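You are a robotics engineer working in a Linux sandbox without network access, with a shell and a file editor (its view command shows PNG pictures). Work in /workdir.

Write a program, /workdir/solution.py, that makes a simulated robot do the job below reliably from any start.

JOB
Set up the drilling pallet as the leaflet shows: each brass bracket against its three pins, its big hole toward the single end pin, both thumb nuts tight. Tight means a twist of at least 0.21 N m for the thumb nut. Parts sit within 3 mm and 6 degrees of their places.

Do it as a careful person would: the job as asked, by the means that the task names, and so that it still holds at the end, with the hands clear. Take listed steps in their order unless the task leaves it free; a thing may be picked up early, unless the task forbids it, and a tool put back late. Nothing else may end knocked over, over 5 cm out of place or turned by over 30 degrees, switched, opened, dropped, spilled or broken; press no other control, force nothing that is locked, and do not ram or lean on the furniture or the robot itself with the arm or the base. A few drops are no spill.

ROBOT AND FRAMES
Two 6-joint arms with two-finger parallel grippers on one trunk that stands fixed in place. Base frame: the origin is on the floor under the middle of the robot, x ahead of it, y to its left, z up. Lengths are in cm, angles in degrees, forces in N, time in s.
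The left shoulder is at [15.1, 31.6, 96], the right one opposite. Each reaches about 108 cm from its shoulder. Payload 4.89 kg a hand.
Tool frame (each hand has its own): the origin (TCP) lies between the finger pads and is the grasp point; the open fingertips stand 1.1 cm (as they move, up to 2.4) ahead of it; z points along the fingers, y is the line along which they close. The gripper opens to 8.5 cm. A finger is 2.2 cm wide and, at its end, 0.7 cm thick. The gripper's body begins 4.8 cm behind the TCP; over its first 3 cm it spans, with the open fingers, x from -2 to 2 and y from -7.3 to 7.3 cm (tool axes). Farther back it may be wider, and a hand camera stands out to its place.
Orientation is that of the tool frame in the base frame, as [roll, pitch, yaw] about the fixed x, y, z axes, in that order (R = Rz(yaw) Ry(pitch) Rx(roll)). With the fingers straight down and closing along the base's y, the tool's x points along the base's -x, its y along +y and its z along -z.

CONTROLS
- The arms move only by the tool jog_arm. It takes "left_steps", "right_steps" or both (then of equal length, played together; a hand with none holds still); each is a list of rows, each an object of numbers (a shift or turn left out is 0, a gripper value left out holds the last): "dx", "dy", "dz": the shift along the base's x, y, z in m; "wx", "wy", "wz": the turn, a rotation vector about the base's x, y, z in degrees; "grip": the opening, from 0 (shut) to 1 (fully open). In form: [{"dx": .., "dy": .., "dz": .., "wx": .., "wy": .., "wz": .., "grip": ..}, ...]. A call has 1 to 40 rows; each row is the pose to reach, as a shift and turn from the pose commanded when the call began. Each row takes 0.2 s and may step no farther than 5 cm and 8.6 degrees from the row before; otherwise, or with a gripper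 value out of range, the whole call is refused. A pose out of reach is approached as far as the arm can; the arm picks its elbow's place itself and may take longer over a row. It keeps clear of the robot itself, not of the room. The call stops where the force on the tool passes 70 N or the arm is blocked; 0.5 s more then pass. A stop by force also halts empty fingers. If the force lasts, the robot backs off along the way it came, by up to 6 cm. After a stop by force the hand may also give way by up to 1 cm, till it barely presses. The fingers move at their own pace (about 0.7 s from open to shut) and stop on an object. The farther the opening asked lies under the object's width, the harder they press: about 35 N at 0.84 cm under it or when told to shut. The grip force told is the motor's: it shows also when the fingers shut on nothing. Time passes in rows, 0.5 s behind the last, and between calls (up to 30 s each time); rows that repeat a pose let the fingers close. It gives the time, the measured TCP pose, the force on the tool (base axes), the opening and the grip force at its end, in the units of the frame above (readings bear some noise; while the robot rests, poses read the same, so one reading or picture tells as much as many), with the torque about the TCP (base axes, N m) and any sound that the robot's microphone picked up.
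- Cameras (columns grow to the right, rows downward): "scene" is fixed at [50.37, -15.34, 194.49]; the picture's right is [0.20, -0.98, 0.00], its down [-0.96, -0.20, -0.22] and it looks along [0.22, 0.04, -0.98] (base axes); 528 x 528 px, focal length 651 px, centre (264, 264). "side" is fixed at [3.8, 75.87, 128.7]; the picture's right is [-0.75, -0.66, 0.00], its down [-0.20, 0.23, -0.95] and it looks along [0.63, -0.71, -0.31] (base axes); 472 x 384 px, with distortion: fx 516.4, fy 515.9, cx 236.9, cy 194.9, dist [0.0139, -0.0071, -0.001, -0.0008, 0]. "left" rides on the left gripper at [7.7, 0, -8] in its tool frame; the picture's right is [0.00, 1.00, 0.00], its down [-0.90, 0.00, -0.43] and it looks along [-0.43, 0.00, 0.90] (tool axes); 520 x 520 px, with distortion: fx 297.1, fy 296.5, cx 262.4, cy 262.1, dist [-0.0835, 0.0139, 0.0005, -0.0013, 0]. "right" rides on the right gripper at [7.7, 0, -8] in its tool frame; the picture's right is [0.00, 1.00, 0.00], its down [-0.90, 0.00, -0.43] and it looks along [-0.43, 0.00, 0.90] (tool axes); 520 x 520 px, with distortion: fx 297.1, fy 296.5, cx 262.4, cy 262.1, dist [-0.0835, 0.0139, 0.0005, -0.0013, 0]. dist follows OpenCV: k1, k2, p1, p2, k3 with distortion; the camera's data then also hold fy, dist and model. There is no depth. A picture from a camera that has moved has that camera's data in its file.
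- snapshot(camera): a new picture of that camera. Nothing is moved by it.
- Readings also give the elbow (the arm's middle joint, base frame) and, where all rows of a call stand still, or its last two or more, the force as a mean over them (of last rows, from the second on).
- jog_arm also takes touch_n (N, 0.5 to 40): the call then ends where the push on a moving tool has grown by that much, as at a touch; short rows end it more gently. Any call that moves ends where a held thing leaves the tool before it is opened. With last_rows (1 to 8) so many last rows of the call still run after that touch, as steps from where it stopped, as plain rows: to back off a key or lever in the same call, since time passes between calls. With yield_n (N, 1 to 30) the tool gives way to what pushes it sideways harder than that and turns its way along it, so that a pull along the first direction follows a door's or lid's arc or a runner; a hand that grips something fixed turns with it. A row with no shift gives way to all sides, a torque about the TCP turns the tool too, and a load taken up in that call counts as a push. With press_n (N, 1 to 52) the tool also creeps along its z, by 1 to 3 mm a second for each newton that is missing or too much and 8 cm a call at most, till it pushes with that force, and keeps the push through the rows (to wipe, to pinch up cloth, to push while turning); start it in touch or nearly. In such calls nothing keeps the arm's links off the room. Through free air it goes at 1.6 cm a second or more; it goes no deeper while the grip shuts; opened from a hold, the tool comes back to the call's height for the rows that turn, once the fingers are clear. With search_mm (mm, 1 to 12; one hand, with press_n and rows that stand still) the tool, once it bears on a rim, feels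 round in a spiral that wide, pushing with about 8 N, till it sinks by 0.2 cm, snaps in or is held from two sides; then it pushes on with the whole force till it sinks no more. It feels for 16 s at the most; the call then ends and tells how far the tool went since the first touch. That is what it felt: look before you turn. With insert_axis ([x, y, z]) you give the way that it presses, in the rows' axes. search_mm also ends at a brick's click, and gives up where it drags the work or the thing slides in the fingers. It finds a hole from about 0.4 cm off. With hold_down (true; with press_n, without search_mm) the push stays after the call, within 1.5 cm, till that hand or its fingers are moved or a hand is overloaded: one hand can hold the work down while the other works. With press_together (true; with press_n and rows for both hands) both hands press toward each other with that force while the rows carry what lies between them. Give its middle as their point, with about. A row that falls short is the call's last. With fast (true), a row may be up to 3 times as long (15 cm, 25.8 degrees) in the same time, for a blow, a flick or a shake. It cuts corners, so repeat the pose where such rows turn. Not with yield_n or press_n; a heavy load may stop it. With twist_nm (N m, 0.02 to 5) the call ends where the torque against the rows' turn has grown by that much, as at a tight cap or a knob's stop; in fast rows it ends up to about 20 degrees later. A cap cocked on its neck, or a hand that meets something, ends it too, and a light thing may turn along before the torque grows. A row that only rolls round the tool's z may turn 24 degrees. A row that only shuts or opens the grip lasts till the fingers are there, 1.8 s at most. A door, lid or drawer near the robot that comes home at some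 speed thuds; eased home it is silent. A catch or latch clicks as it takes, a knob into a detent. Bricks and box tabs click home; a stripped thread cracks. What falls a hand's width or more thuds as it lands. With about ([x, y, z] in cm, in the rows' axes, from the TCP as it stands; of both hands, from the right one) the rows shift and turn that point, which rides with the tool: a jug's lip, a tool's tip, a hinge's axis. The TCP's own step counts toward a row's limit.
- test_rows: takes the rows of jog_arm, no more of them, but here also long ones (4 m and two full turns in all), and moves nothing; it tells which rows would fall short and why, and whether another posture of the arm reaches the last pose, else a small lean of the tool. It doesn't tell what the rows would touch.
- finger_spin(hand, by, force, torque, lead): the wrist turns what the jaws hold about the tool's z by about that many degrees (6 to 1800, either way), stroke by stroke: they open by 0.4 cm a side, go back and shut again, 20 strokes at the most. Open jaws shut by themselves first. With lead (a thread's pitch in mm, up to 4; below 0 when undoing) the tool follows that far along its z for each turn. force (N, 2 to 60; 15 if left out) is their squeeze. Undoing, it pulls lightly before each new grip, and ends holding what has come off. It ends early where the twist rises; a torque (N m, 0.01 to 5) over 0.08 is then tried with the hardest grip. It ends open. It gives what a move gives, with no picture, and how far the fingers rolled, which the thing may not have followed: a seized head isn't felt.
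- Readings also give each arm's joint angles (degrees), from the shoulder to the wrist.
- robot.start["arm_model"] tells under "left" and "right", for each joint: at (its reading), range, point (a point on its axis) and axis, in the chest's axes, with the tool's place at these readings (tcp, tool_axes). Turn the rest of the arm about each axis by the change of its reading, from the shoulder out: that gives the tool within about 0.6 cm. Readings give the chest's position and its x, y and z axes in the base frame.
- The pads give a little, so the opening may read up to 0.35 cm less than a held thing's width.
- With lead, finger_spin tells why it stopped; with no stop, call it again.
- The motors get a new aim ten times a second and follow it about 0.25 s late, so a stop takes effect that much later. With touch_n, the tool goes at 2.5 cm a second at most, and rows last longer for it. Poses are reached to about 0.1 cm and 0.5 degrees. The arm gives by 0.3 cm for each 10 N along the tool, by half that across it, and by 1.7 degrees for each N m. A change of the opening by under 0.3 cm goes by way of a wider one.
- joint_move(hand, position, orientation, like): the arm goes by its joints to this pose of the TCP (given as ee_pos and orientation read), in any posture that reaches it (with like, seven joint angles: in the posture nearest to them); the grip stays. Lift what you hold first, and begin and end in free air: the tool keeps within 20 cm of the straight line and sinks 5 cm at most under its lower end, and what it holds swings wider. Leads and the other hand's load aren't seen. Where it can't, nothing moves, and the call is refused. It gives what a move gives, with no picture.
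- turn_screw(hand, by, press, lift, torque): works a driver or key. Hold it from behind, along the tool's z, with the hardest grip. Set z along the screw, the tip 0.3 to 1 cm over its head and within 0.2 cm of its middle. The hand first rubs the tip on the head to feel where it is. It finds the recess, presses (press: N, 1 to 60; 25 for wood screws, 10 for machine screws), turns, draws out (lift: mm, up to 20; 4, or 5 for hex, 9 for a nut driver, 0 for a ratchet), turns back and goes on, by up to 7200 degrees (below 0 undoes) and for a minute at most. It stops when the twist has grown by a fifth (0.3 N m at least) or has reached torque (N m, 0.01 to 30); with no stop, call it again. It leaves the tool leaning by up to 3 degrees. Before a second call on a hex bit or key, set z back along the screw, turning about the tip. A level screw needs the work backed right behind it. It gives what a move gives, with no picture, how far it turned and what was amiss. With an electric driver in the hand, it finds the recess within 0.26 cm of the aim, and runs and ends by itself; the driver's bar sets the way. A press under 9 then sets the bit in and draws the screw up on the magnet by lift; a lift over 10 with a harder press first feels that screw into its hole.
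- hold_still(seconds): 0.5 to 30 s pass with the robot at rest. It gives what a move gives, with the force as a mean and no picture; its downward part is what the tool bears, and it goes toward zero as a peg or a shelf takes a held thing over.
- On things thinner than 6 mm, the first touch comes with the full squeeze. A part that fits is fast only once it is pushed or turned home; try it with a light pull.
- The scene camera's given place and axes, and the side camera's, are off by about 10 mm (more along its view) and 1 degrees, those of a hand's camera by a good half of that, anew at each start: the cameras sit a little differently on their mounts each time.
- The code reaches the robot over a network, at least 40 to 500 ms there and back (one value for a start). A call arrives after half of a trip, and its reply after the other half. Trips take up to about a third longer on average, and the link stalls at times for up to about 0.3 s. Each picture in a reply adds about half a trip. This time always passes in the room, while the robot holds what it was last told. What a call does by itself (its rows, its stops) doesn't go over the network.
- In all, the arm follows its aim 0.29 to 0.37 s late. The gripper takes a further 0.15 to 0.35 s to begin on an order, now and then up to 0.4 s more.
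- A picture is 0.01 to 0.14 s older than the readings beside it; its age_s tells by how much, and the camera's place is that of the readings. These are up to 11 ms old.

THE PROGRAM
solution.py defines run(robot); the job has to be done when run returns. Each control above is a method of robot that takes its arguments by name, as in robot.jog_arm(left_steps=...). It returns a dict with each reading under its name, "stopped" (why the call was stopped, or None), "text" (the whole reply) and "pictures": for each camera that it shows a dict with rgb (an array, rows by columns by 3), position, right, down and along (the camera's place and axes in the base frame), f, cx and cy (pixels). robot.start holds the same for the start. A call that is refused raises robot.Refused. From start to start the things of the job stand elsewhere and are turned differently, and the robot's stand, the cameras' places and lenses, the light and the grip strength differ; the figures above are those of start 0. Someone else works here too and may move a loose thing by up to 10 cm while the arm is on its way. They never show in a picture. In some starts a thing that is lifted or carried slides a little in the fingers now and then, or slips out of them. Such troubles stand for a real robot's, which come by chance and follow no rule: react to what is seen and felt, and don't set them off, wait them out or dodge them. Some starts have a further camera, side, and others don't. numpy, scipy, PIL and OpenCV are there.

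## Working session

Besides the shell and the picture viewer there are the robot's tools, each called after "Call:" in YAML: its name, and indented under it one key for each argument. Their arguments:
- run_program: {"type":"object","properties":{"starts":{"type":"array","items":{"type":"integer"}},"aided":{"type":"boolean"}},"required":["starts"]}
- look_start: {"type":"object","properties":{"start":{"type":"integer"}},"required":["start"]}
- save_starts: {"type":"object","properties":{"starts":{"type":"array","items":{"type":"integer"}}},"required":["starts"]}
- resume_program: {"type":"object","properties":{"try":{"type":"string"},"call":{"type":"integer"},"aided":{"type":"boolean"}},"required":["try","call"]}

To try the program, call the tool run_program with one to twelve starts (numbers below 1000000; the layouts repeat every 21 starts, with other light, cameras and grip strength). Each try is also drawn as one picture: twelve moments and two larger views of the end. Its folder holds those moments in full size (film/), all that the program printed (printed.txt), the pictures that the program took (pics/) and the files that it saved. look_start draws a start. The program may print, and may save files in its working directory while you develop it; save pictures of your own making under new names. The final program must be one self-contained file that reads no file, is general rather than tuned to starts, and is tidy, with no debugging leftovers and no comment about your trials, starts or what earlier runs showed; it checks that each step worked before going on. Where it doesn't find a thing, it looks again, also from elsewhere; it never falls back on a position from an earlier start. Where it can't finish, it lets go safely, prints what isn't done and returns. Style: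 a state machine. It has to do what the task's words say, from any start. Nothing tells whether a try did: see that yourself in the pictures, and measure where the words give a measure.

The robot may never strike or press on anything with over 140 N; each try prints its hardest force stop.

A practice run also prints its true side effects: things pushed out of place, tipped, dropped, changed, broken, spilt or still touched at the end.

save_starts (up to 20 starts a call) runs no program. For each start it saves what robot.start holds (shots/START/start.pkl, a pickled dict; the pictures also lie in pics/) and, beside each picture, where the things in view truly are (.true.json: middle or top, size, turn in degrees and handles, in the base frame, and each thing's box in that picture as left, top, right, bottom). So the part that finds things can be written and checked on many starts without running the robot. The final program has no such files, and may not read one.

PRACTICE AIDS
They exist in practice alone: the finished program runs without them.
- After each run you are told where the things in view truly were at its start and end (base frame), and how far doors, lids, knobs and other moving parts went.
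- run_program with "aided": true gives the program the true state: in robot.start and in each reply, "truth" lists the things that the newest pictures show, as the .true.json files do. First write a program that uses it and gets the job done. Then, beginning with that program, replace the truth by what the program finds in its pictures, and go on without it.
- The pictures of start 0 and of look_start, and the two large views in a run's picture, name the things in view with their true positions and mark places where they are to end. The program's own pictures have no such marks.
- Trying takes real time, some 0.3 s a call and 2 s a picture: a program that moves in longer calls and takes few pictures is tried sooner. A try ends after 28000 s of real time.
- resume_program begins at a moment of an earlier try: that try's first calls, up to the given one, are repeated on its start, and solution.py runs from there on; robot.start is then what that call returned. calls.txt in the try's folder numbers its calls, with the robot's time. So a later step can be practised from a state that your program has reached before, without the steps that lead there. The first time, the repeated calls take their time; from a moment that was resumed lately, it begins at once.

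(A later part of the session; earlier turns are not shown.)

View /workdir/v/a.png

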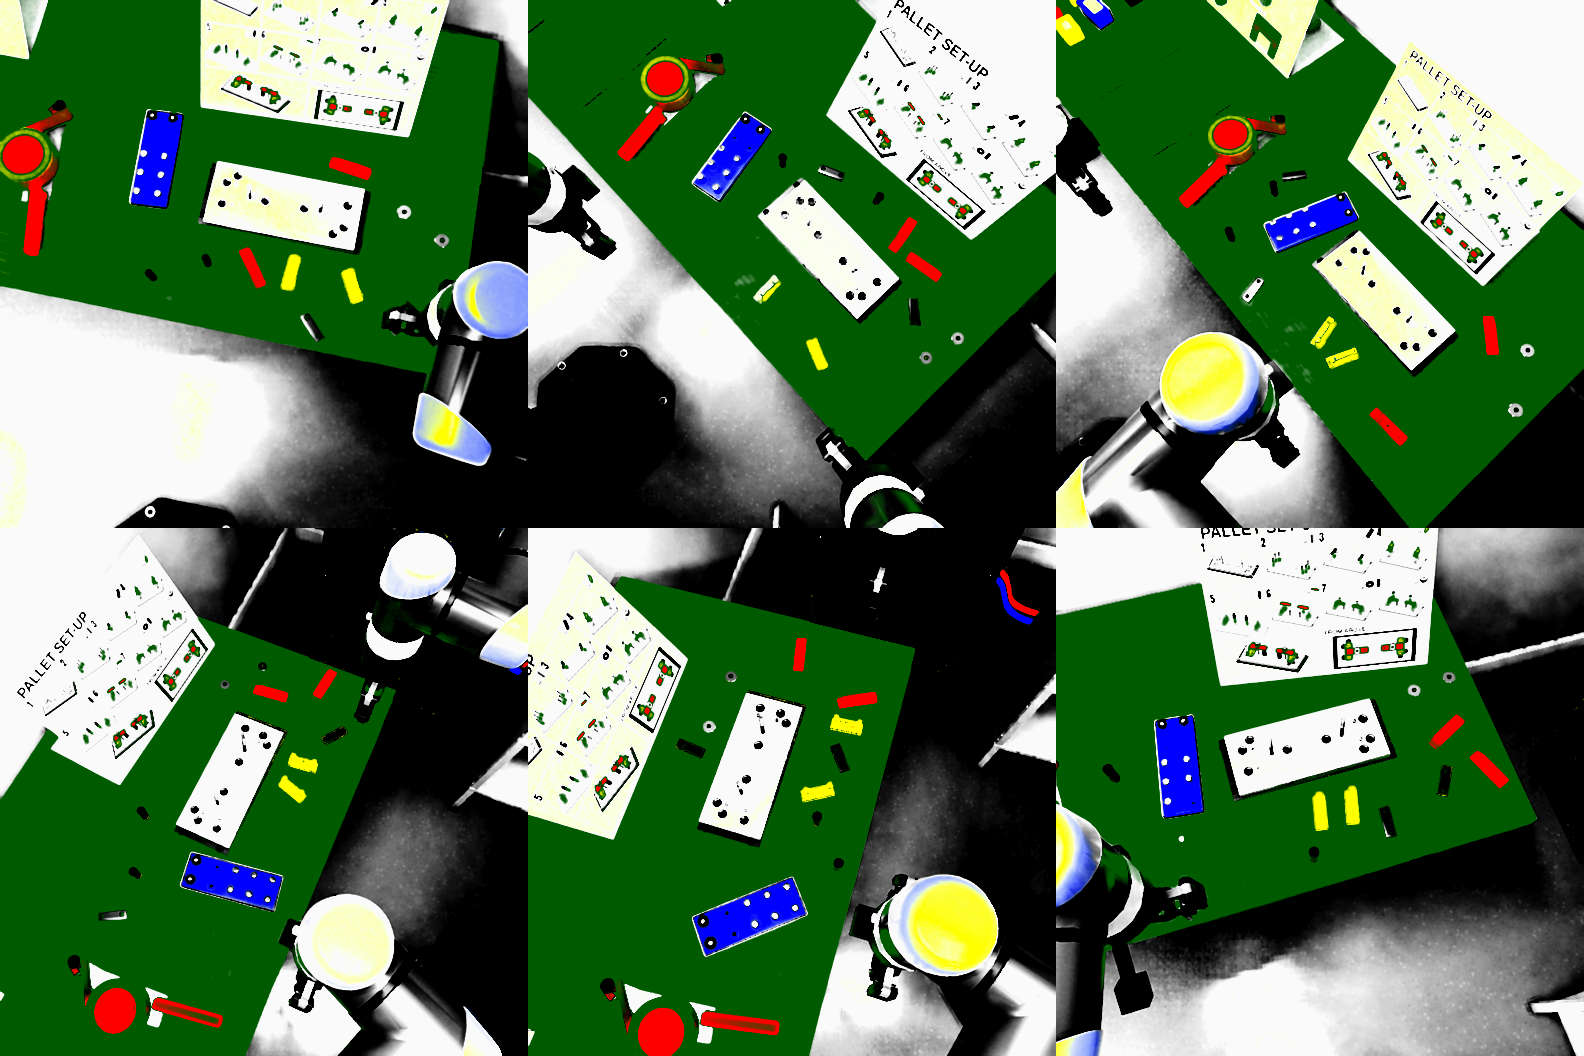

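```bash
cd /workdir && ls . dev src runs && cat src/a_geometry.py
```

```text
.:
dev
pics
runs
shots
solution.py
src
start0
v

dev:
base0.py
cal0.py
cams15.pkl
e1.py
e2.py
e3.py
e4.py
log15.pkl
meas.py
t_scene.py
util.py

runs:
003_start2
004_start0
005_start15
006_start15
007_start15

src:
a_geometry.py
b_vision.py
"""Sets up the drilling pallet in the leaflet's order: pins, rest blocks, brackets,
heel posts, strap clamps, washers, thumb nuts.

Lengths are in cm and angles in degrees. A pose is a 4 x 4 matrix. The frame of a
part has its origin in the middle of its foot, z up and x along its length.
"""
from dataclasses import dataclass, field
from functools import cached_property, lru_cache
from itertools import product

import cv2
import numpy as np
from numpy.lib.stride_tricks import sliding_window_view
from numpy.linalg import inv, norm
from scipy import ndimage
from scipy.optimize import least_squares
from scipy.spatial import ConvexHull, cKDTree
from scipy.spatial.transform import Rotation

X, Y, Z = np.eye(3)


# ---------------------------------------------------------------- poses

def shift(x=0.0, y=0.0, z=0.0):
    pose = np.eye(4)
    pose[:3, 3] = x, y, z
    return pose


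def turn(vector):
    pose = np.eye(4)
    pose[:3, :3] = cv2.Rodrigues(np.radians(np.asarray(vector, float)))[0]
    return pose


def turn_of(pose):
    return Rotation.from_matrix(pose[:3, :3]).as_rotvec(degrees=True)


def placed(pose, points):
    return np.asarray(points, float) @ pose[:3, :3].T + pose[:3, 3]


def unit(vectors):
    return vectors / np.maximum(norm(vectors, axis=-1, keepdims=True), 1e-9)


def wrapped(angle):
    return (angle + 180) % 360 - 180


def heading(vector):
    return np.degrees(np.arctan2(vector[..., 1], vector[..., 0]))


def slant(direction):
    """The angle between a unit vector and straight up."""
    return np.degrees(np.arccos(np.clip(direction[..., 2], -1, 1)))


def steps(low, high, pitch):
    return np.linspace(low, high, int(np.ceil((high - low) / pitch - 1e-9)) + 1)


def lattice(low, high, pitch):
    axes = [steps(a, b, pitch) for a, b in zip(low, high)]
    return np.stack(np.meshgrid(*axes, indexing="ij"), -1)


# ---------------------------------------------------------------- shapes

def circle(centre, radius, normal=Z, pitch=0.2):
    """Points and tangents of a circle whose normal lies along y or z."""
    angle = np.linspace(0, 2 * np.pi, max(12, int(2 * np.pi * radius / pitch)), endpoint=False)
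    spokes = np.outer(np.cos(angle), X) + np.outer(np.sin(angle), np.cross(normal, X))
    return np.asarray(centre) + radius * spokes, np.cross(normal, spokes)


def segment(start, end, pitch=0.2):
    """Points and tangents of a straight edge."""
    count = int(np.clip(norm(end - start) / pitch, 1, 30))
    along = (np.arange(count) + 0.5) / count
    return start + np.outer(along, end - start), np.tile(unit(end - start), (count, 1))


class Solid:
    """A convex body, given by its corners."""

    def __init__(self, corners):
        self.corners = np.array(corners, float)
        self.hull = ConvexHull(self.corners)
        self.planes = np.unique(self.hull.equations.round(6), axis=0)

    @cached_property
    def creases(self):
        hull, found = self.hull, []
        for face, others in enumerate(hull.neighbors):
            for other in others:
                if other > face and hull.equations[face, :3] @ hull.equations[other, :3] < 0.85:
                    ends = np.intersect1d(hull.simplices[face], hull.simplices[other])
                    found.append(segment(*self.corners[ends]))
        return found

    def edges(self, eye):
        return self.creases

    def cuts(self, eye, points, reach):
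        """Which rays from the eye meet the body within reach times the way to their point."""
        room = -(self.planes[:, :3] @ eye + self.planes[:, 3] + 0.012)
        rate = (points - eye) @ self.planes[:, :3].T + 1e-12
        when = room / rate
        enter = np.where(rate < 0, when, 0).max(1)
        return enter < np.where(rate > 0, when, reach).min(1)

    def skin(self, pitch):
        """Points spread over the surface."""
        points = lattice(self.corners.min(0), self.corners.max(0), pitch).reshape(-1, 3)
        depth = points @ self.planes[:, :3].T + self.planes[:, 3]
        face, gap = depth.argmax(1), depth.max(1)
        return (points - gap[:, None] * self.planes[face, :3])[abs(gap) < pitch / 2]


class Cylinder(Solid):
    def __init__(self, radius, foot, top, x=0.0, y=0.0):
        self.radius = radius
        self.ends = np.array([[x, y, foot], [x, y, top]])
        super().__init__(np.vstack([circle(end, radius, pitch=radius / 4)[0] for end in self.ends]))

    @cached_property
    def creases(self):
        return [circle(end, self.radius) for end in self.ends]

    def edges(self, eye):
        toward = (eye - self.ends[0]) * (1, 1, 0)
        near = self.radius / max(norm(toward), self.radius)
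        toward = unit(toward) * self.radius
        aside = np.array([-toward[1], toward[0], 0]) * np.sqrt(1 - near ** 2)
        return self.creases + [segment(*(self.ends + near * toward + s * aside)) for s in (1, -1)]

    def skin(self, pitch):
        foot, top = self.ends
        rings = [circle(foot + h * Z, self.radius, pitch=pitch * 0.7)
                 for h in steps(0, top[2] - foot[2], pitch)]
        rings += [circle(end, self.radius / 2, pitch=pitch) for end in self.ends]
        return np.vstack([ring[0] for ring in rings])


def box(xs, ys, zs):
    return Solid(list(product(xs, ys, zs)))


def both(half):
    return -half, half


class Shape:
    """Convex bodies, the mouths (centre, radius, normal) of holes in them, and a colour."""

    def __init__(self, tint, solids, holes=(), pitch=0.25):
        self.tint, self.solids, self.pitch = tint, solids, pitch
        self.holes = [(np.array(c, float), n, circle(c, r, n, 0.12)) for c, r, n in holes]
        self.corners = np.vstack([solid.corners for solid in solids])
        self.middle = (self.corners.min(0) + self.corners.max(0)) / 2
        self.radius = norm(self.corners - self.middle, axis=1).max()

    @cached_property
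    def skin(self):
        return np.vstack([solid.skin(self.pitch) for solid in self.solids])

    def cuts(self, eye, points, reach=1.0):
        return np.any([solid.cuts(eye, points, reach) for solid in self.solids], axis=0)

    def outline(self, eye):
        """The edges seen from the eye: points, normals across the line of sight (outward on
        the contour), and which of the points lie on the contour and which round a hole."""
        edges = [edge for solid in self.solids for edge in solid.edges(eye)]
        plain = sum(len(edge[0]) for edge in edges)
        edges += [rim for centre, normal, rim in self.holes if unit(eye - centre) @ normal > 0.25]
        points, tangents = (np.vstack(column) for column in zip(*edges))
        seen = np.flatnonzero(~self.cuts(eye, points))
        points = points[seen]
        normals = unit(np.cross(tangents[seen], points - eye))
        free = [~self.cuts(eye, points + s * 0.06 * normals, 9.0) for s in (1, -1)]
        normals[free[1]] *= -1
        return points, normals, free[0] | free[1], seen >= plain


# The pallet's frame lies in the middle of its top face, x along its length. It has two
# like stations, half a turn apart; these are the places in the one toward +x.
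PALLET_HEIGHT = 2.2
HEEL_X, STUD_X, WORK_X = 3.8, 6.8, 10.0
STUD_TOP = 6.5
PIN_HOLES = [(WORK_X, -3.925), (11.825, -2.2), (11.825, 2.2)]
BUSH_RADIUS = 0.93
BUSHES = np.array([(s * x, s * y, 0) for s in (1, -1) for x, y in PIN_HOLES + [(HEEL_X, 0)]])
PALLET = Shape(
    "grey",
    [box(both(14.5), both(6.2), (-1.45, 0)), box(both(16), both(6.5), (-PALLET_HEIGHT, -1.45))]
    + [Cylinder(0.38, 0, STUD_TOP, x) for x in both(STUD_X)]
    + [Cylinder(0.28, 0, 0.8, x, y) for x, y in product(both(WORK_X), both(2))],
    [(centre, BUSH_RADIUS, Z) for centre in BUSHES], pitch=0.45)

RACK_HOLES = list(product((-8.15, -4.35, -0.55, 3.55), both(2)))
RACK_PEGS = list(product([7.95], both(2)))
RACK = Shape("blue", [box(both(9.78), both(3.55), (0, 1.45))], pitch=0.45)
PEGS = Shape("grey", [Cylinder(r, 1.45, top, x, y)
                      for x, y in RACK_PEGS for r, top in ((0.7, 2.6), (0.38, 3.15))])

PIN = Shape("steel", [Cylinder(0.6, 0, 3.8)])
BLOCK = Shape("grey", [box(both(3), both(1.1), (0, 1.2))],
              [((x, 0, z), 0.39, n) for x in both(2) for z, n in ((1.2, Z), (0, -Z))])
BRACKET = Shape(
    "brass",
    [box(both(3.3), both(1.2), (0, 0.7)), box(both(2.8), both(0.4), (0.7, 3.0)),
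     box((1.9, 2.9), both(0.7), (3.2, 3.6)), box((-2.9, -1.9), both(0.7), (3.2, 3.6))],
    [((x, 0.4 * s, z), r, s * Y) for s in (1, -1) for x, z, r in ((1.7, 1.9, 0.75), (-1.2, 1.8, 0.28))])
POST = Shape("black", [Cylinder(0.6, 0, 1.2), Cylinder(1.0, 1.2, 5.4), Cylinder(0.38, 5.4, 6.3)])
STRAP = Shape(
    "red",
    [Solid([(x, y, z) for y in both(1.1)
            for x, z in ((-4.1, 0), (-4.1, 1.2), (2.5, 1.2), (4.1, 0.5), (4.1, 0))])],
    [((x, 0, z), 0.47, n) for x in (0.1, -2.9) for z, n in ((1.2, Z), (0, -Z))])
WASHER = Shape("black", [Cylinder(1.15, 0, 0.4)], [((0, 0, 0.4), 0.45, Z), ((0, 0, 0), 0.45, -Z)])
NUT = Shape("steel", [Cylinder(0.85, 0, 0.85), Cylinder(1.47, 0.85, 1.8)],
            [((0, 0, 1.8), 0.43, Z), ((0, 0, 0), 0.43, -Z)])
```

```bash
cd /workdir && cat src/b_vision.py
```

```text
# ---------------------------------------------------------------- pictures

EDGE_BINS = 12


def ramp(values, low, high):
    return np.clip((values - low) / (high - low), 0, 1).astype(np.float32)


def sampled(image, pixels, border=0.0):
    grid = np.asarray(pixels, np.float32)
    flat = grid if grid.ndim == 3 else grid.reshape(1, -1, 2)
    values = cv2.remap(image, flat, None, cv2.INTER_LINEAR, borderValue=[border] * 4)
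    return values.reshape(grid.shape[:-1] + image.shape[2:])


def disc(radius):
    return cv2.getStructuringElement(cv2.MORPH_ELLIPSE, (2 * int(radius) + 1,) * 2)


def blobs(mask):
    return cv2.findContours(mask.astype(np.uint8), cv2.RETR_EXTERNAL, cv2.CHAIN_APPROX_NONE)[0]


def told_pose(picture):
    """The camera's pose as the picture gives it."""
    pose = shift(*picture["position"])
    axes = np.column_stack([picture[name] for name in ("right", "down", "along")])
    pose[:3, :3] = Rotation.from_matrix(axes).as_matrix()
    return pose


class View:
    """A picture with its camera. Where hidden is set, the robot is in the way."""

    def __init__(self, picture):
        self.rgb = np.asarray(picture["rgb"], np.float32)
        self.pose = told_pose(picture)
        self.focal = np.array([picture["f"], picture.get("fy", picture["f"])])
        self.centre = np.array([picture["cx"], picture["cy"]]) - 0.5
        self.lens = np.array(picture.get("dist", np.zeros(5)), float)
        self.hidden = np.zeros(self.rgb.shape[:2], np.float32)

    @property
    def eye(self):
        return self.pose[:3, 3]

    def project(self, points):
        local = (np.asarray(points) - self.eye) @ self.pose[:3, :3]
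        depth = np.maximum(local[..., 2], norm(local[..., :2], axis=-1) / 3 + 1e-6)
        x, y = local[..., 0] / depth, local[..., 1] / depth
        k1, k2, p1, p2, k3 = self.lens
        r = x * x + y * y
        gain = 1 + r * (k1 + r * (k2 + r * k3))
        bent = (x * gain + 2 * p1 * x * y + p2 * (r + 2 * x * x),
                y * gain + 2 * p2 * x * y + p1 * (r + 2 * y * y))
        return np.stack(bent, -1) * self.focal + self.centre

    def on_level(self, pixels, height):
        """Where the rays through these pixels meet a level plane."""
        bent = (np.reshape(pixels, (-1, 1, 2)) - self.centre) / self.focal
        flat = cv2.undistortPoints(bent, np.eye(3), self.lens)[:, 0]
        rays = np.c_[flat, np.ones(len(flat))] @ self.pose[:3, :3].T
        return self.eye + rays * ((height - self.eye[2]) / np.minimum(rays[:, 2:], -0.05))

    def scale(self, point):
        """Pixels per cm at a point."""
        return self.focal[0] / norm(point - self.eye)

    def shows(self, pixels):
        return sampled(self.hidden, pixels, 1.0) < 0.1

    def silhouette(self, bodies, margin=0):
        """The pixels covered by convex bodies, each given by its corners."""
        mask = np.zeros(self.hidden.shape, np.uint8)
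        for corners in bodies:
            hull = cv2.convexHull(np.round(self.project(corners) * 8).astype(np.int32))
            cv2.fillConvexPoly(mask, hull, 1, shift=3)
        return cv2.dilate(mask, disc(margin)) > 0

    def covered_by(self, shape, pose, margin=0):
        return self.silhouette([placed(pose, solid.corners) for solid in shape.solids], margin)

    @cached_property
    def grey(self):
        return self.rgb.mean(2)

    @cached_property
    def gradients(self):
        tone = cv2.GaussianBlur(np.sqrt(self.rgb + 10) * 24, (0, 0), 0.6)
        return [cv2.Scharr(tone, -1, *order, scale=1 / 32) for order in ((1, 0), (0, 1))]

    @cached_property
    def edge_maps(self):
        """For each direction, how clearly an edge runs across it near each pixel."""
        gx, gy = self.gradients
        xx, xy, yy = (gx * gx).mean(2), (gx * gy).mean(2), (gy * gy).mean(2)
        floor = cv2.dilate(xx + yy, disc(1)) + 30
        maps = []
        for angle in np.arange(EDGE_BINS) * 2 * np.pi / EDGE_BINS:
            along = np.maximum((xx - yy) * np.cos(angle) + 2 * xy * np.sin(angle), 0)
            clear = (along ** 3 / ((xx + yy + 1e-3) ** 2 * floor)).astype(np.float32)
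            maps.append(cv2.GaussianBlur(cv2.dilate(clear, disc(1)), (0, 0), 0.8))
        return np.array(maps)

    @cached_property
    def tints(self):
        """How well each pixel fits each colour, judged against the bench's own colour."""
        red, green, blue = np.log(cv2.GaussianBlur(self.rgb, (0, 0), 0.7) + 12).transpose(2, 0, 1)
        warm, yellow = red - green, green - blue
        woody = (warm > 0.03) & (warm < 0.35) & (yellow > 0.17) & (yellow < 0.55) & (green > 4.3)
        if woody.mean() < 0.02:
            woody[:] = True
        bench_warm, bench_yellow, bench_light = (np.median(c[woody]) for c in (warm, yellow, green))
        warm, yellow, light = warm - bench_warm, yellow - bench_yellow, green - bench_light
        pale = ramp(-(warm + yellow), 0.12, 0.24)
        tints = {"red": ramp(warm, 0.2, 0.4), "blue": ramp(-(warm + yellow), 0.65, 0.9)}
        plain = (1 - tints["red"]) * (1 - tints["blue"])
        tints["brass"] = np.maximum(ramp(yellow - 1.2 * warm, 0.08, 0.2) * ramp(yellow, -0.2, -0.1),
                                    ramp(light, 0.25, 0.35) * ramp(yellow - 1.2 * warm, -0.08, 0.02)) * plain
        plain *= 1 - tints["brass"]
        tints["black"] = np.maximum(ramp(-light, 0.7, 1.0), pale * ramp(-light, 0.15, 0.5)) * plain
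        tints["grey"] = np.maximum(pale * plain, tints["black"])
        tints["steel"] = np.maximum(pale, ramp(-light, 0.3, 0.6)) * plain
        tints["white"] = pale * plain * ramp(light, -0.45, -0.25)
        tints["bench"] = plain * (1 - tints["grey"])
        return tints


# ---------------------------------------------------------------- fitting shapes to pictures

@dataclass
class Fit:
    pose: np.ndarray
    edges: float = 0.0  # share of the outline that lies on edges of the picture
    holes: float = 0.0  # the same for the holes alone
    colour: float = 0.0  # share of the silhouette that has the shape's colour
    seen: float = 0.0  # share of the outline that nothing hides

    @property
    def score(self):
        return self.edges * (0.4 + 0.6 * min(self.colour / 0.8, 1)) * min(self.seen / 0.3, 1)


def freedom(shifts=(), turns=()):
    """The ways a pose may change; the length of each vector is the change to be expected."""
    return np.array([np.r_[v, 0, 0, 0] for v in shifts] + [np.r_[0, 0, 0, v] for v in turns]).T


SLIDING = freedom((X, Y), [10 * Z])
TUMBLING = freedom((X, Y, Z), (15 * X, 15 * Y, 15 * Z))


class Trace:
    """The outline of a shape as one view would show it."""

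    def __init__(self, view, shape, pose, blockers=()):
        points, normals, contour, hole = shape.outline(placed(inv(pose), view.eye))
        points, normals = placed(pose, points), normals @ pose[:3, :3].T
        pixels = view.project(points)
        seen = view.shows(pixels)
        for other, where in blockers:
            back = inv(where)
            seen &= ~other.cuts(placed(back, view.eye), placed(back, points), 0.995)
        self.view, self.seen = view, seen.mean()
        self.points, self.pixels, self.contour, self.hole = (
            values[seen] for values in (points, pixels, contour, hole))
        self.motion = np.stack([view.project(self.points + 0.01 * axis) - self.pixels
                                for axis in (X, Y, Z)], -1) * 100
        tangents = np.cross(normals[seen], self.points - view.eye)
        across = unit(np.einsum("nij,nj->ni", self.motion, tangents))[:, ::-1] * (1, -1)
        outward = np.einsum("ni,nij,nj->n", across, self.motion, normals[seen])
        self.across = across * np.sign(outward)[:, None]
        self.weights = np.where(self.contour, 1.0, np.where(self.hole, 0.7, 0.35))

    def nearest_edges(self, reach):
        """For each point, the way in pixels to the likeliest edge, and how clear that is."""
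        if not len(self.pixels):
            return np.zeros(0), np.zeros(0)
        way = np.arange(-reach - 1, reach + 1.01, 0.5)
        line = self.pixels[:, None] + way[:, None] * self.across[:, None]
        gx, gy = (sampled(gradient, line) for gradient in self.view.gradients)
        nx, ny = self.across.T[:, :, None, None]
        across = np.sqrt(((gx * nx + gy * ny) ** 2).mean(2))
        along = np.sqrt(((gx * ny - gy * nx) ** 2).mean(2))[:, 2:-2]
        before, peak, after = across[:, :-4], across[:, 2:-2], across[:, 4:]
        crest = (peak >= across[:, 1:-3]) & (peak >= across[:, 3:-1]) & (peak > 1.5 * along)
        merit = crest * peak / (peak + 15) * np.exp(-(way[2:-2] / reach) ** 2)
        best = np.arange(len(line)), merit.argmax(1)
        bend = np.maximum(2 * peak[best] - before[best] - after[best], 1e-3)
        offsets = way[2:-2][best[1]] + np.clip((after[best] - before[best]) / (2 * bend), -0.5, 0.5)
        return offsets, crest[best] * ramp(peak[best], 2.0, 6.0)


def judged(views, shape, pose, blockers=()):
    """How well the views agree with a shape in this pose."""
    hits, weights, holes, colours, seen = [], [], [], [], []
    for view in views:
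        trace = Trace(view, shape, pose, blockers)
        offsets, clear = trace.nearest_edges(1.5)
        slack = 0.5 + 0.02 * view.scale(pose[:3, 3])
        hits.append(clear * ramp(abs(offsets), 2 * slack, slack))
        weights.append(trace.weights)
        holes.append(trace.hole)
        seen.append(trace.seen)
        if len(trace.points) > 2:
            inside = view.covered_by(shape, pose) & view.silhouette([trace.points]) & (view.hidden == 0)
            colours.extend(view.tints[shape.tint][inside])
    hits, weights, holes = map(np.concatenate, (hits, weights, holes))
    if not colours:
        return Fit(pose)
    return Fit(pose, np.average(hits, weights=weights), hits[holes].sum() / max(holes.sum(), 1),
               float(np.mean(colours)), max(seen))


def refined(views, shape, pose, free, blockers=(), reaches=(3, 2.5, 2, 1.5, 1.5)):
    """Moves a pose, in the ways that are free, until its outline lies on the pictures' edges."""
    moved = np.zeros(free.shape[1])
    for reach in reaches:
        pivot = placed(pose, shape.middle)
        rows, offsets, weights = [], [], []
        for view in views:
            trace = Trace(view, shape, pose, blockers)
            offset, clear = trace.nearest_edges(reach)
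            pull = np.einsum("ni,nij->nj", trace.across, trace.motion)
            rows.append(np.c_[pull, np.radians(np.cross(trace.points - pivot, pull))] @ free)
            offsets.append(offset)
            weights.append(clear * trace.weights)
        rows, offsets, weights = map(np.concatenate, (rows, offsets, weights))
        step = np.zeros_like(moved)
        for _ in range(5):
            trust = weights / (1 + ((offsets - rows @ step) / (0.4 * reach)) ** 2)
            step = np.linalg.solve(rows.T * trust @ rows + np.eye(len(step)),
                                   rows.T @ (trust * offsets) - moved)
        moved += step
        change = free @ step
        pose = shift(*(pivot + change[:3])) @ turn(change[3:]) @ shift(*-pivot) @ pose
    return judged(views, shape, pose, blockers)


def matches(views, shape, attitudes, middles, blockers=()):
    """Scores the shape's outline for each attitude (rows) at each place of its middle."""
    centre = middles.mean(0)
    scores = np.zeros((len(attitudes), len(middles)))
    for view in views:
        origin = np.round(view.project(centre)).astype(int)
        spots = np.round(view.project(middles) - view.project(centre)).astype(int).clip(-90, 90)
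        low, size = spots.min(0), np.ptp(spots, axis=0) + 1
        span = int(min(1.6 * shape.radius * view.scale(centre), 250)) + 6
        window = np.float32([[1, 0, span - origin[0] - low[0]], [0, 1, span - origin[1] - low[1]]])
        layers = [*view.edge_maps, cv2.GaussianBlur(view.tints[shape.tint], (0, 0), 1)]
        layers = np.array([cv2.warpAffine(layer * (1 - view.hidden), window, tuple(size + 2 * span))
                           for layer in layers])
        patches = sliding_window_view(layers, size[::-1], axis=(1, 2))
        inset = np.clip(0.2 * view.scale(centre), 1.5, 3)
        for row, attitude in enumerate(attitudes):
            trace = Trace(view, shape, shift(*centre) @ attitude @ shift(*-shape.middle), blockers)
            rim, outward = trace.pixels[trace.contour], trace.across[trace.contour] * inset
            if len(rim) < 5:
                continue
            bins = np.round(heading(trace.across) / 180 * EDGE_BINS).astype(int) % EDGE_BINS
            layer = np.r_[bins, np.full(2 * len(rim), EDGE_BINS)]
            pixels = np.vstack([trace.pixels, rim - outward, rim + outward]) - origin + span
            u, v = np.round(pixels).astype(int).clip(0, 2 * span).T
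            weight = np.r_[trace.weights / trace.weights.sum(), np.repeat([0.5, -0.25], len(rim)) / len(rim)]
            total = np.tensordot(weight.astype(np.float32), patches[layer, v, u], 1)
            scores[row] += total[spots[:, 1] - low[1], spots[:, 0] - low[0]]
    return scores / len(views)


def searched(views, shape, attitudes, middles, free, blockers=(), allowed=True, tries=3):
    """The best fit among the given attitudes and places of the shape's middle."""
    scores = matches(views, shape, attitudes, middles, blockers) * allowed
    fits = []
    for row in np.argsort(-scores.max(1))[:tries]:
        middle = middles[scores[row].argmax()]
        near = middles[norm(middles - middle, axis=1) < 0.5]
        middle = near[matches(views, shape, [attitudes[row]], near, blockers).argmax()]
        pose = shift(*middle) @ attitudes[row] @ shift(*-shape.middle)
        fits.append(refined(views, shape, pose, free, blockers))
    return max(fits, key=lambda fit: fit.score)


def attitude_of(pose):
    return shift(*-pose[:3, 3]) @ pose


def found_near(views, shape, pose, reach, yaws=(0,), blockers=()):
    """The best fit of a shape that may have slid by reach, and turned by one of the yaws."""
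    middle = placed(pose, shape.middle)
    pitch = 1.2 / max(view.scale(middle) for view in views)
    middles = middle + lattice((-reach, -reach, 0), (reach, reach, 0), pitch).reshape(-1, 3)
    attitudes = [turn(yaw * Z) @ attitude_of(pose) for yaw in yaws]
    return searched(views, shape, attitudes, middles, SLIDING, blockers)


def found_slab(view, shape, tint, level):
    """Finds the pallet or the rack, whose frame lies at that level, as a patch of colour."""
    slab = shape.solids[0].corners
    size, top = np.ptp(slab, axis=0)[:2], level + slab[:, 2].max()
    scale = view.focal[0] / (view.eye[2] - top)
    mask = cv2.morphologyEx((view.tints[tint] > 0.5).astype(np.uint8), cv2.MORPH_CLOSE, disc(0.7 * scale))
    mask = ndimage.binary_fill_holes(mask).astype(np.uint8)
    fits = []
    for blob in blobs(cv2.morphologyEx(mask, cv2.MORPH_OPEN, disc(size[1] * scale / 6))):
        ground = view.on_level(blob, top)[:, :2].astype(np.float32)
        centre, sides, yaw = cv2.minAreaRect(ground)
        if np.all(abs(np.sort(sides)[::-1] / size - 1) < 0.35):
            pose = shift(*centre, level) @ turn((yaw + 90 * (sides[0] < sides[1])) * Z)
            fits.append(found_near([view], shape, pose, 2.5, range(-8, 9, 2)))
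    return max(fits, key=lambda fit: fit.score, default=Fit(np.eye(4)))


def bush_pixels(view, pallet, reach):
    """The centres of the pallet's dark bushes in a picture, by the bushes' numbers."""
    pitch, rim = 0.1, 13
    half = np.array([15 + reach, 7 + reach, 0])
    ground = lattice(-half, half, pitch)[:, :, 0]
    pixels = view.project(placed(pallet, ground))
    spot = norm(lattice((-rim, -rim), (rim, rim), 1), axis=-1) * pitch > BUSH_RADIUS
    likeness = cv2.matchTemplate(sampled(view.grey, pixels), spot.astype(np.float32), cv2.TM_CCOEFF_NORMED)
    likeness = np.pad(likeness, rim).clip(0) * cv2.erode(view.shows(pixels).astype(np.uint8), disc(9))
    cells = np.round((BUSHES + half)[:, :2] / pitch).astype(int)
    wide, far = cv2.dilate(likeness, disc(4)), int(reach / pitch)
    votes = sum(wide[i - far:i + far + 1, j - far:j + far + 1] ** 2 for i, j in cells)
    cells += np.array(np.unravel_index(cv2.blur(votes, (3, 3)).argmax(), votes.shape)) - far
    spokes, radii = circle((0, 0, 0), 1, pitch=0.13)[0], np.arange(0.75, 1.2, 0.01)
    found = {}
    for number, (i, j) in enumerate(cells):
        around = np.s_[i - 6:i + 7, j - 6:j + 7]
        if likeness[around].max() < 0.55:
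            continue
        centre = ground[around].reshape(-1, 3)[likeness[around].argmax()]
        for _ in range(3):
            rays = view.project(placed(pallet, centre + spokes[:, None] * radii[:, None]))
            rise = ndimage.gaussian_filter1d(sampled(view.grey, rays), 4, order=1, mode="nearest")
            ring = least_squares(lambda c, edge: spokes[:, :2] @ c[:2] + c[2] - edge, [0, 0, BUSH_RADIUS],
                                 loss="cauchy", f_scale=0.02, args=[radii[rise.argmax(1)]])
            centre = centre + (*ring.x[:2], 0)
        if np.mean(abs(ring.fun) < 0.05) > 0.7 and abs(ring.x[2] - BUSH_RADIUS) < 0.09:
            found[number] = view.project(placed(pallet, centre))
    return found
```

```bash
cd /workdir && cat dev/util.py dev/base0.py dev/cal0.py dev/t_scene.py
```

```text
import pickle, json, glob, os, cv2, numpy as np
np.set_printoptions(suppress=True, linewidth=200, precision=3)
def start(s): return pickle.load(open(f'/workdir/shots/{s}/start.pkl','rb'))
def truth(s):
    seen={}
    for f in glob.glob(f'/workdir/shots/{s}/pics/*.true.json'):
        for t in json.load(open(f))['things']: seen[(t['name'],tuple(t['centre']))]=t
    return list(seen.values())
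def loadpic(f):
    j=json.load(open(f[:-4]+'.json'))
    for k in ('position','right','down','along','dist'):
        if k in j: j[k]=np.array(j[k],float)
    j['rgb']=cv2.imread(f)[:,:,::-1].copy(); return j
def proj(c,P):
    q=(np.asarray(P,float)-c['position'])@np.array([c['right'],c['down'],c['along']]).T
    x,y=q[...,0]/q[...,2],q[...,1]/q[...,2]
    k1,k2,p1,p2,k3=c.get('dist',np.zeros(5)); r=x*x+y*y; g=1+r*(k1+r*(k2+r*k3))
    return np.stack([c['f']*(x*g+2*p1*x*y+p2*(r+2*x*x))+c['cx'],c.get('fy',c['f'])*(y*g+p1*(r+2*y*y)+2*p2*x*y)+c['cy']],-1)
def sheet(ims,n,path,rgb=True):
    h=max(i.shape[0] for i in ims);w=max(i.shape[1] for i in ims)
    ims=[np.pad(i if i.ndim==3 else np.dstack([i]*3),((0,h-i.shape[0]),(0,w-i.shape[1]),(0,0))) for i in ims]
    while len(ims)%n: ims.append(ims[0]*0)
    o=np.vstack([np.hstack(ims[i:i+n]) for i in range(0,len(ims),n)])
    cv2.imwrite(path,o[:,:,::-1] if rgb else o)
def lastrun(k=-1): return sorted(glob.glob('/workdir/runs/*'),key=lambda d:int(os.path.basename(d).split('_')[0]))[k]
import numpy as np, cv2, pickle
from scipy.spatial.transform import Rotation as Rot

def rot_of(rpy): return Rot.from_euler('xyz', rpy, degrees=True).as_matrix()
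DOWN = np.array([[-1., 0, 0], [0, 1, 0], [0, 0, -1]])
def rz(a): return Rot.from_euler('z', a, degrees=True).as_matrix()
def ry(a): return Rot.from_euler('y', a, degrees=True).as_matrix()
def rx(a): return Rot.from_euler('x', a, degrees=True).as_matrix()
CAM_P = np.array([7.7, 0, -8.]); CAM_A = np.array([-0.431, 0, 0.902])

class Arm:
    def __init__(s, robot, side):
        s.robot, s.side = robot, side
        s.take(robot.start)
    def take(s, r):
        s.r = r
        s.p = np.array(r[s.side + '_ee_pos']); s.R = rot_of(r[s.side + '_orientation'])
        s.f = np.array(r[s.side + '_wrist_force']); s.open = r[s.side + '_opening']
        return r
    def jog(s, rows, **kw):
        return s.take(s.robot.jog_arm(**{s.side + '_steps': rows}, **kw))
    def go(s, p, R=None, grip=None, step=4.0, hold=1, **kw):
        R = s.R if R is None else R
        d = np.array(p, float) - s.p
        w = Rot.from_matrix(R @ s.R.T).as_rotvec(degrees=True)
        n = int(max(1, np.ceil(np.linalg.norm(d) / step), np.ceil(np.linalg.norm(w) / 8.0)))
        rows = []
        for i in list(range(1, n + 1)) + [n] * hold:
            t = i / n
            row = dict(zip(('dx', 'dy', 'dz', 'wx', 'wy', 'wz'), map(float, np.r_[d * t / 100, w * t])))
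            if grip is not None: row['grip'] = grip
            rows.append(row)
        return s.jog(rows, **kw)
    def view(s, target, dist, yaw, tilt):
        """camera looks at target from dist; tilt = angle of the view from straight down"""
        R = rz(yaw) @ ry(-(tilt - 25.5)) @ DOWN
        cam = np.array(target, float) - R @ CAM_A * dist
        return cam - R @ CAM_P, R
    def snap(s):
        return s.robot.snapshot(camera=s.side)
    def show(s, tag=''):
        r = s.r
        print(tag, 't', r['time'], 'p', s.p, 'o', r[s.side + '_orientation'], 'f', s.f, 'tq', r[s.side + '_ft_torque'], 'open', s.open, r[s.side + '_grasp_force'], 'j', r[s.side+'_joint angles'], 'stop', r['stopped'])
import sys; sys.path.insert(0,'/workdir/dev')
from util import *
from scipy.optimize import least_squares
from scipy.spatial.transform import Rotation as Rot
from scipy import ndimage as ndi
log=pickle.load(open('/workdir/dev/log15.pkl','rb'))
# mount consistency
for side in('right','left'):
    M=[]
    for tag,s,r,p in log:
        if s!=side: continue
        R=Rot.from_euler('xyz',r[s+'_orientation'],degrees=True).as_matrix()
        Rc=np.array([p['right'],p['down'],p['along']]).T
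        M.append(np.r_[R.T@(p['position']-r[s+'_ee_pos']),Rc.T@(r[s+'_ee_pos']-p['position']),R.T@p['along'],R.T@p['right']])
    M=np.array(M);print(side,M.mean(0).round(4).tolist(),M.std(0))
def cam(p,d,intr=(0,0,0,0)):
    Rc=np.array([p['right'],p['down'],p['along']]).T
    c=dict(p);c['position']=p['position']+Rc@d[:3]
    Rc=Rc@Rot.from_rotvec(d[3:6],degrees=True).as_matrix();c['right'],c['down'],c['along']=Rc.T
    c['cx']=p['cx']+intr[0];c['cy']=p['cy']+intr[1];c['f']=p['f']+intr[2];c['fy']=p['fy']+intr[2];c['dist']=p['dist']+np.array([intr[3],0,0,0,0])
    return c
def pal(q,L):
    return np.asarray(L)@(Rot.from_euler('z',q[3],degrees=True).as_matrix()).T+q[:3]
def holes(g):
    h=np.array([[g[0],0,0],[g[1],g[2],0],[g[1],-g[3],0],[g[4],-g[5],0]]);return np.vstack([h,-h])
def gray(p): return p['rgb'].astype(np.float32).mean(2)
def samp(im,uv): return ndi.map_coordinates(im,[uv[...,1],uv[...,0]],order=1,mode='nearest')
def coarse(c,P,w):
    s=np.arange(-w-1.3,w+1.3,.05);X,Y=np.meshgrid(s,s,indexing='ij')
    o=samp(gray(c),proj(c,P+np.stack([X,Y,X*0],-1))).astype(np.float32)
    t=np.arange(-26,27)*.05;T=(np.hypot(*np.meshgrid(t,t))>.95).astype(np.float32)
    m=cv2.matchTemplate(o,T,cv2.TM_CCOEFF_NORMED);i,j=np.unravel_index(m.argmax(),m.shape)
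    return P+[s[i+26],s[j+26],0],m.max()
def fine(c,P):
    a=np.arange(48)*2*np.pi/48;n=np.c_[np.cos(a),np.sin(a),a*0];rs=np.arange(.75,1.2,.01)
    for it in range(3):
        pr=samp(gray(c),proj(c,P+n[:,None]*rs[None,:,None]))
        g=ndi.gaussian_filter1d(pr,4,axis=1,order=1,mode='nearest');r=rs[g.argmax(1)]
        f=least_squares(lambda x:n[:,:2]@x[:2]+x[2]-r,[0,0,.95],loss='cauchy',f_scale=.02)
        P=P+[*f.x[:2],0]
    return P,f.x[2],(abs(f.fun)<.04).mean()
x=np.r_[np.zeros(12),84.3,-21,76.5,-90, 3.7,11.6,2.2,2.2,9.8,3.9, 0,0,0,0]
def parts(x): return {'right':x[:6],'left':x[6:12]},x[12:16],x[16:22],x[22:26]
for rnd,w in enumerate((1.3,.6,.3,.3)):
    D,q,g,intr=parts(x);obs=[]
    for i,(tag,s,r,p) in enumerate(log):
        if tag!='pallet':continue
        c=cam(p,D[s],intr)
        for k,P in enumerate(pal(q,holes(g))):
            uv=proj(c,P)
            if uv.min()<15 or uv.max()>505: continue
            P,sc=coarse(c,P,w);P,rad,inl=fine(c,P)
            if sc>.6 and inl>.8: obs.append((i,k,proj(c,P),rad))
    def res(x):
        D,q,g,intr=parts(x);H=pal(q,holes(g));cs={i:cam(log[i][3],D[log[i][1]],intr) for i in set(o[0] for o in obs)}
        return np.r_[np.concatenate([proj(cs[i],H[k])-uv for i,k,uv,_ in obs]),x[:12]*.05,intr*(1000 if rnd<3 else .01)]
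    f=least_squares(res,x,loss='cauchy',f_scale=3 if rnd==0 else .5);x=f.x
    print(len(obs),'rad',np.median([o[3] for o in obs]),'rms',np.sqrt(np.mean(f.fun**2)),np.median(abs(f.fun)));print(*parts(x),sep='\n')
r=f.fun[:2*len(obs)].reshape(-1,2)
for i in sorted(set(o[0] for o in obs)):
    m=np.array([o[0]==i for o in obs]);print(i,m.sum(),r[m].mean(0),r[m].std(0))
print(np.sqrt(np.diag(np.linalg.inv(f.jac.T@f.jac)))*.2)
D,q,g,intr=parts(x)
pickle.dump(([cam(p,D[s],intr) for tag,s,r,p in log],q),open('/workdir/dev/cams15.pkl','wb'))
import sys,time; sys.path.insert(0,'/workdir/dev')
from util import *
exec(open('/workdir/src/a_geometry.py').read()+open('/workdir/src/b_vision.py').read())
ims=[]
for s in range(40):
    t=time.time();v=View(start(s)['pictures']['scene'])
    f=found_slab(v,PALLET,'white',76.2);g=found_slab(v,RACK,'blue',74)
    print(s,f.pose[:3,3],round(heading(f.pose[:3,0]),1),round(f.edges,2),round(f.colour,2),'|',g.pose[:3,3],round(heading(g.pose[:3,0]),1),round(g.edges,2),round(g.colour,2),round(time.time()-t,2))
    if s in(0,3,12,16,19,20):
        T=v.tints;o=np.zeros_like(v.rgb)
        for k,c in dict(bench=(0,90,0),grey=(150,150,150),red=(255,0,0),blue=(0,0,255),brass=(255,255,0),black=(-150,-150,-150),white=(100,100,100)).items(): o+=T[k][...,None]*c
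        ims.append(o.clip(0,255).astype(np.uint8))
sheet(ims,3,'/workdir/v/a.png')
```

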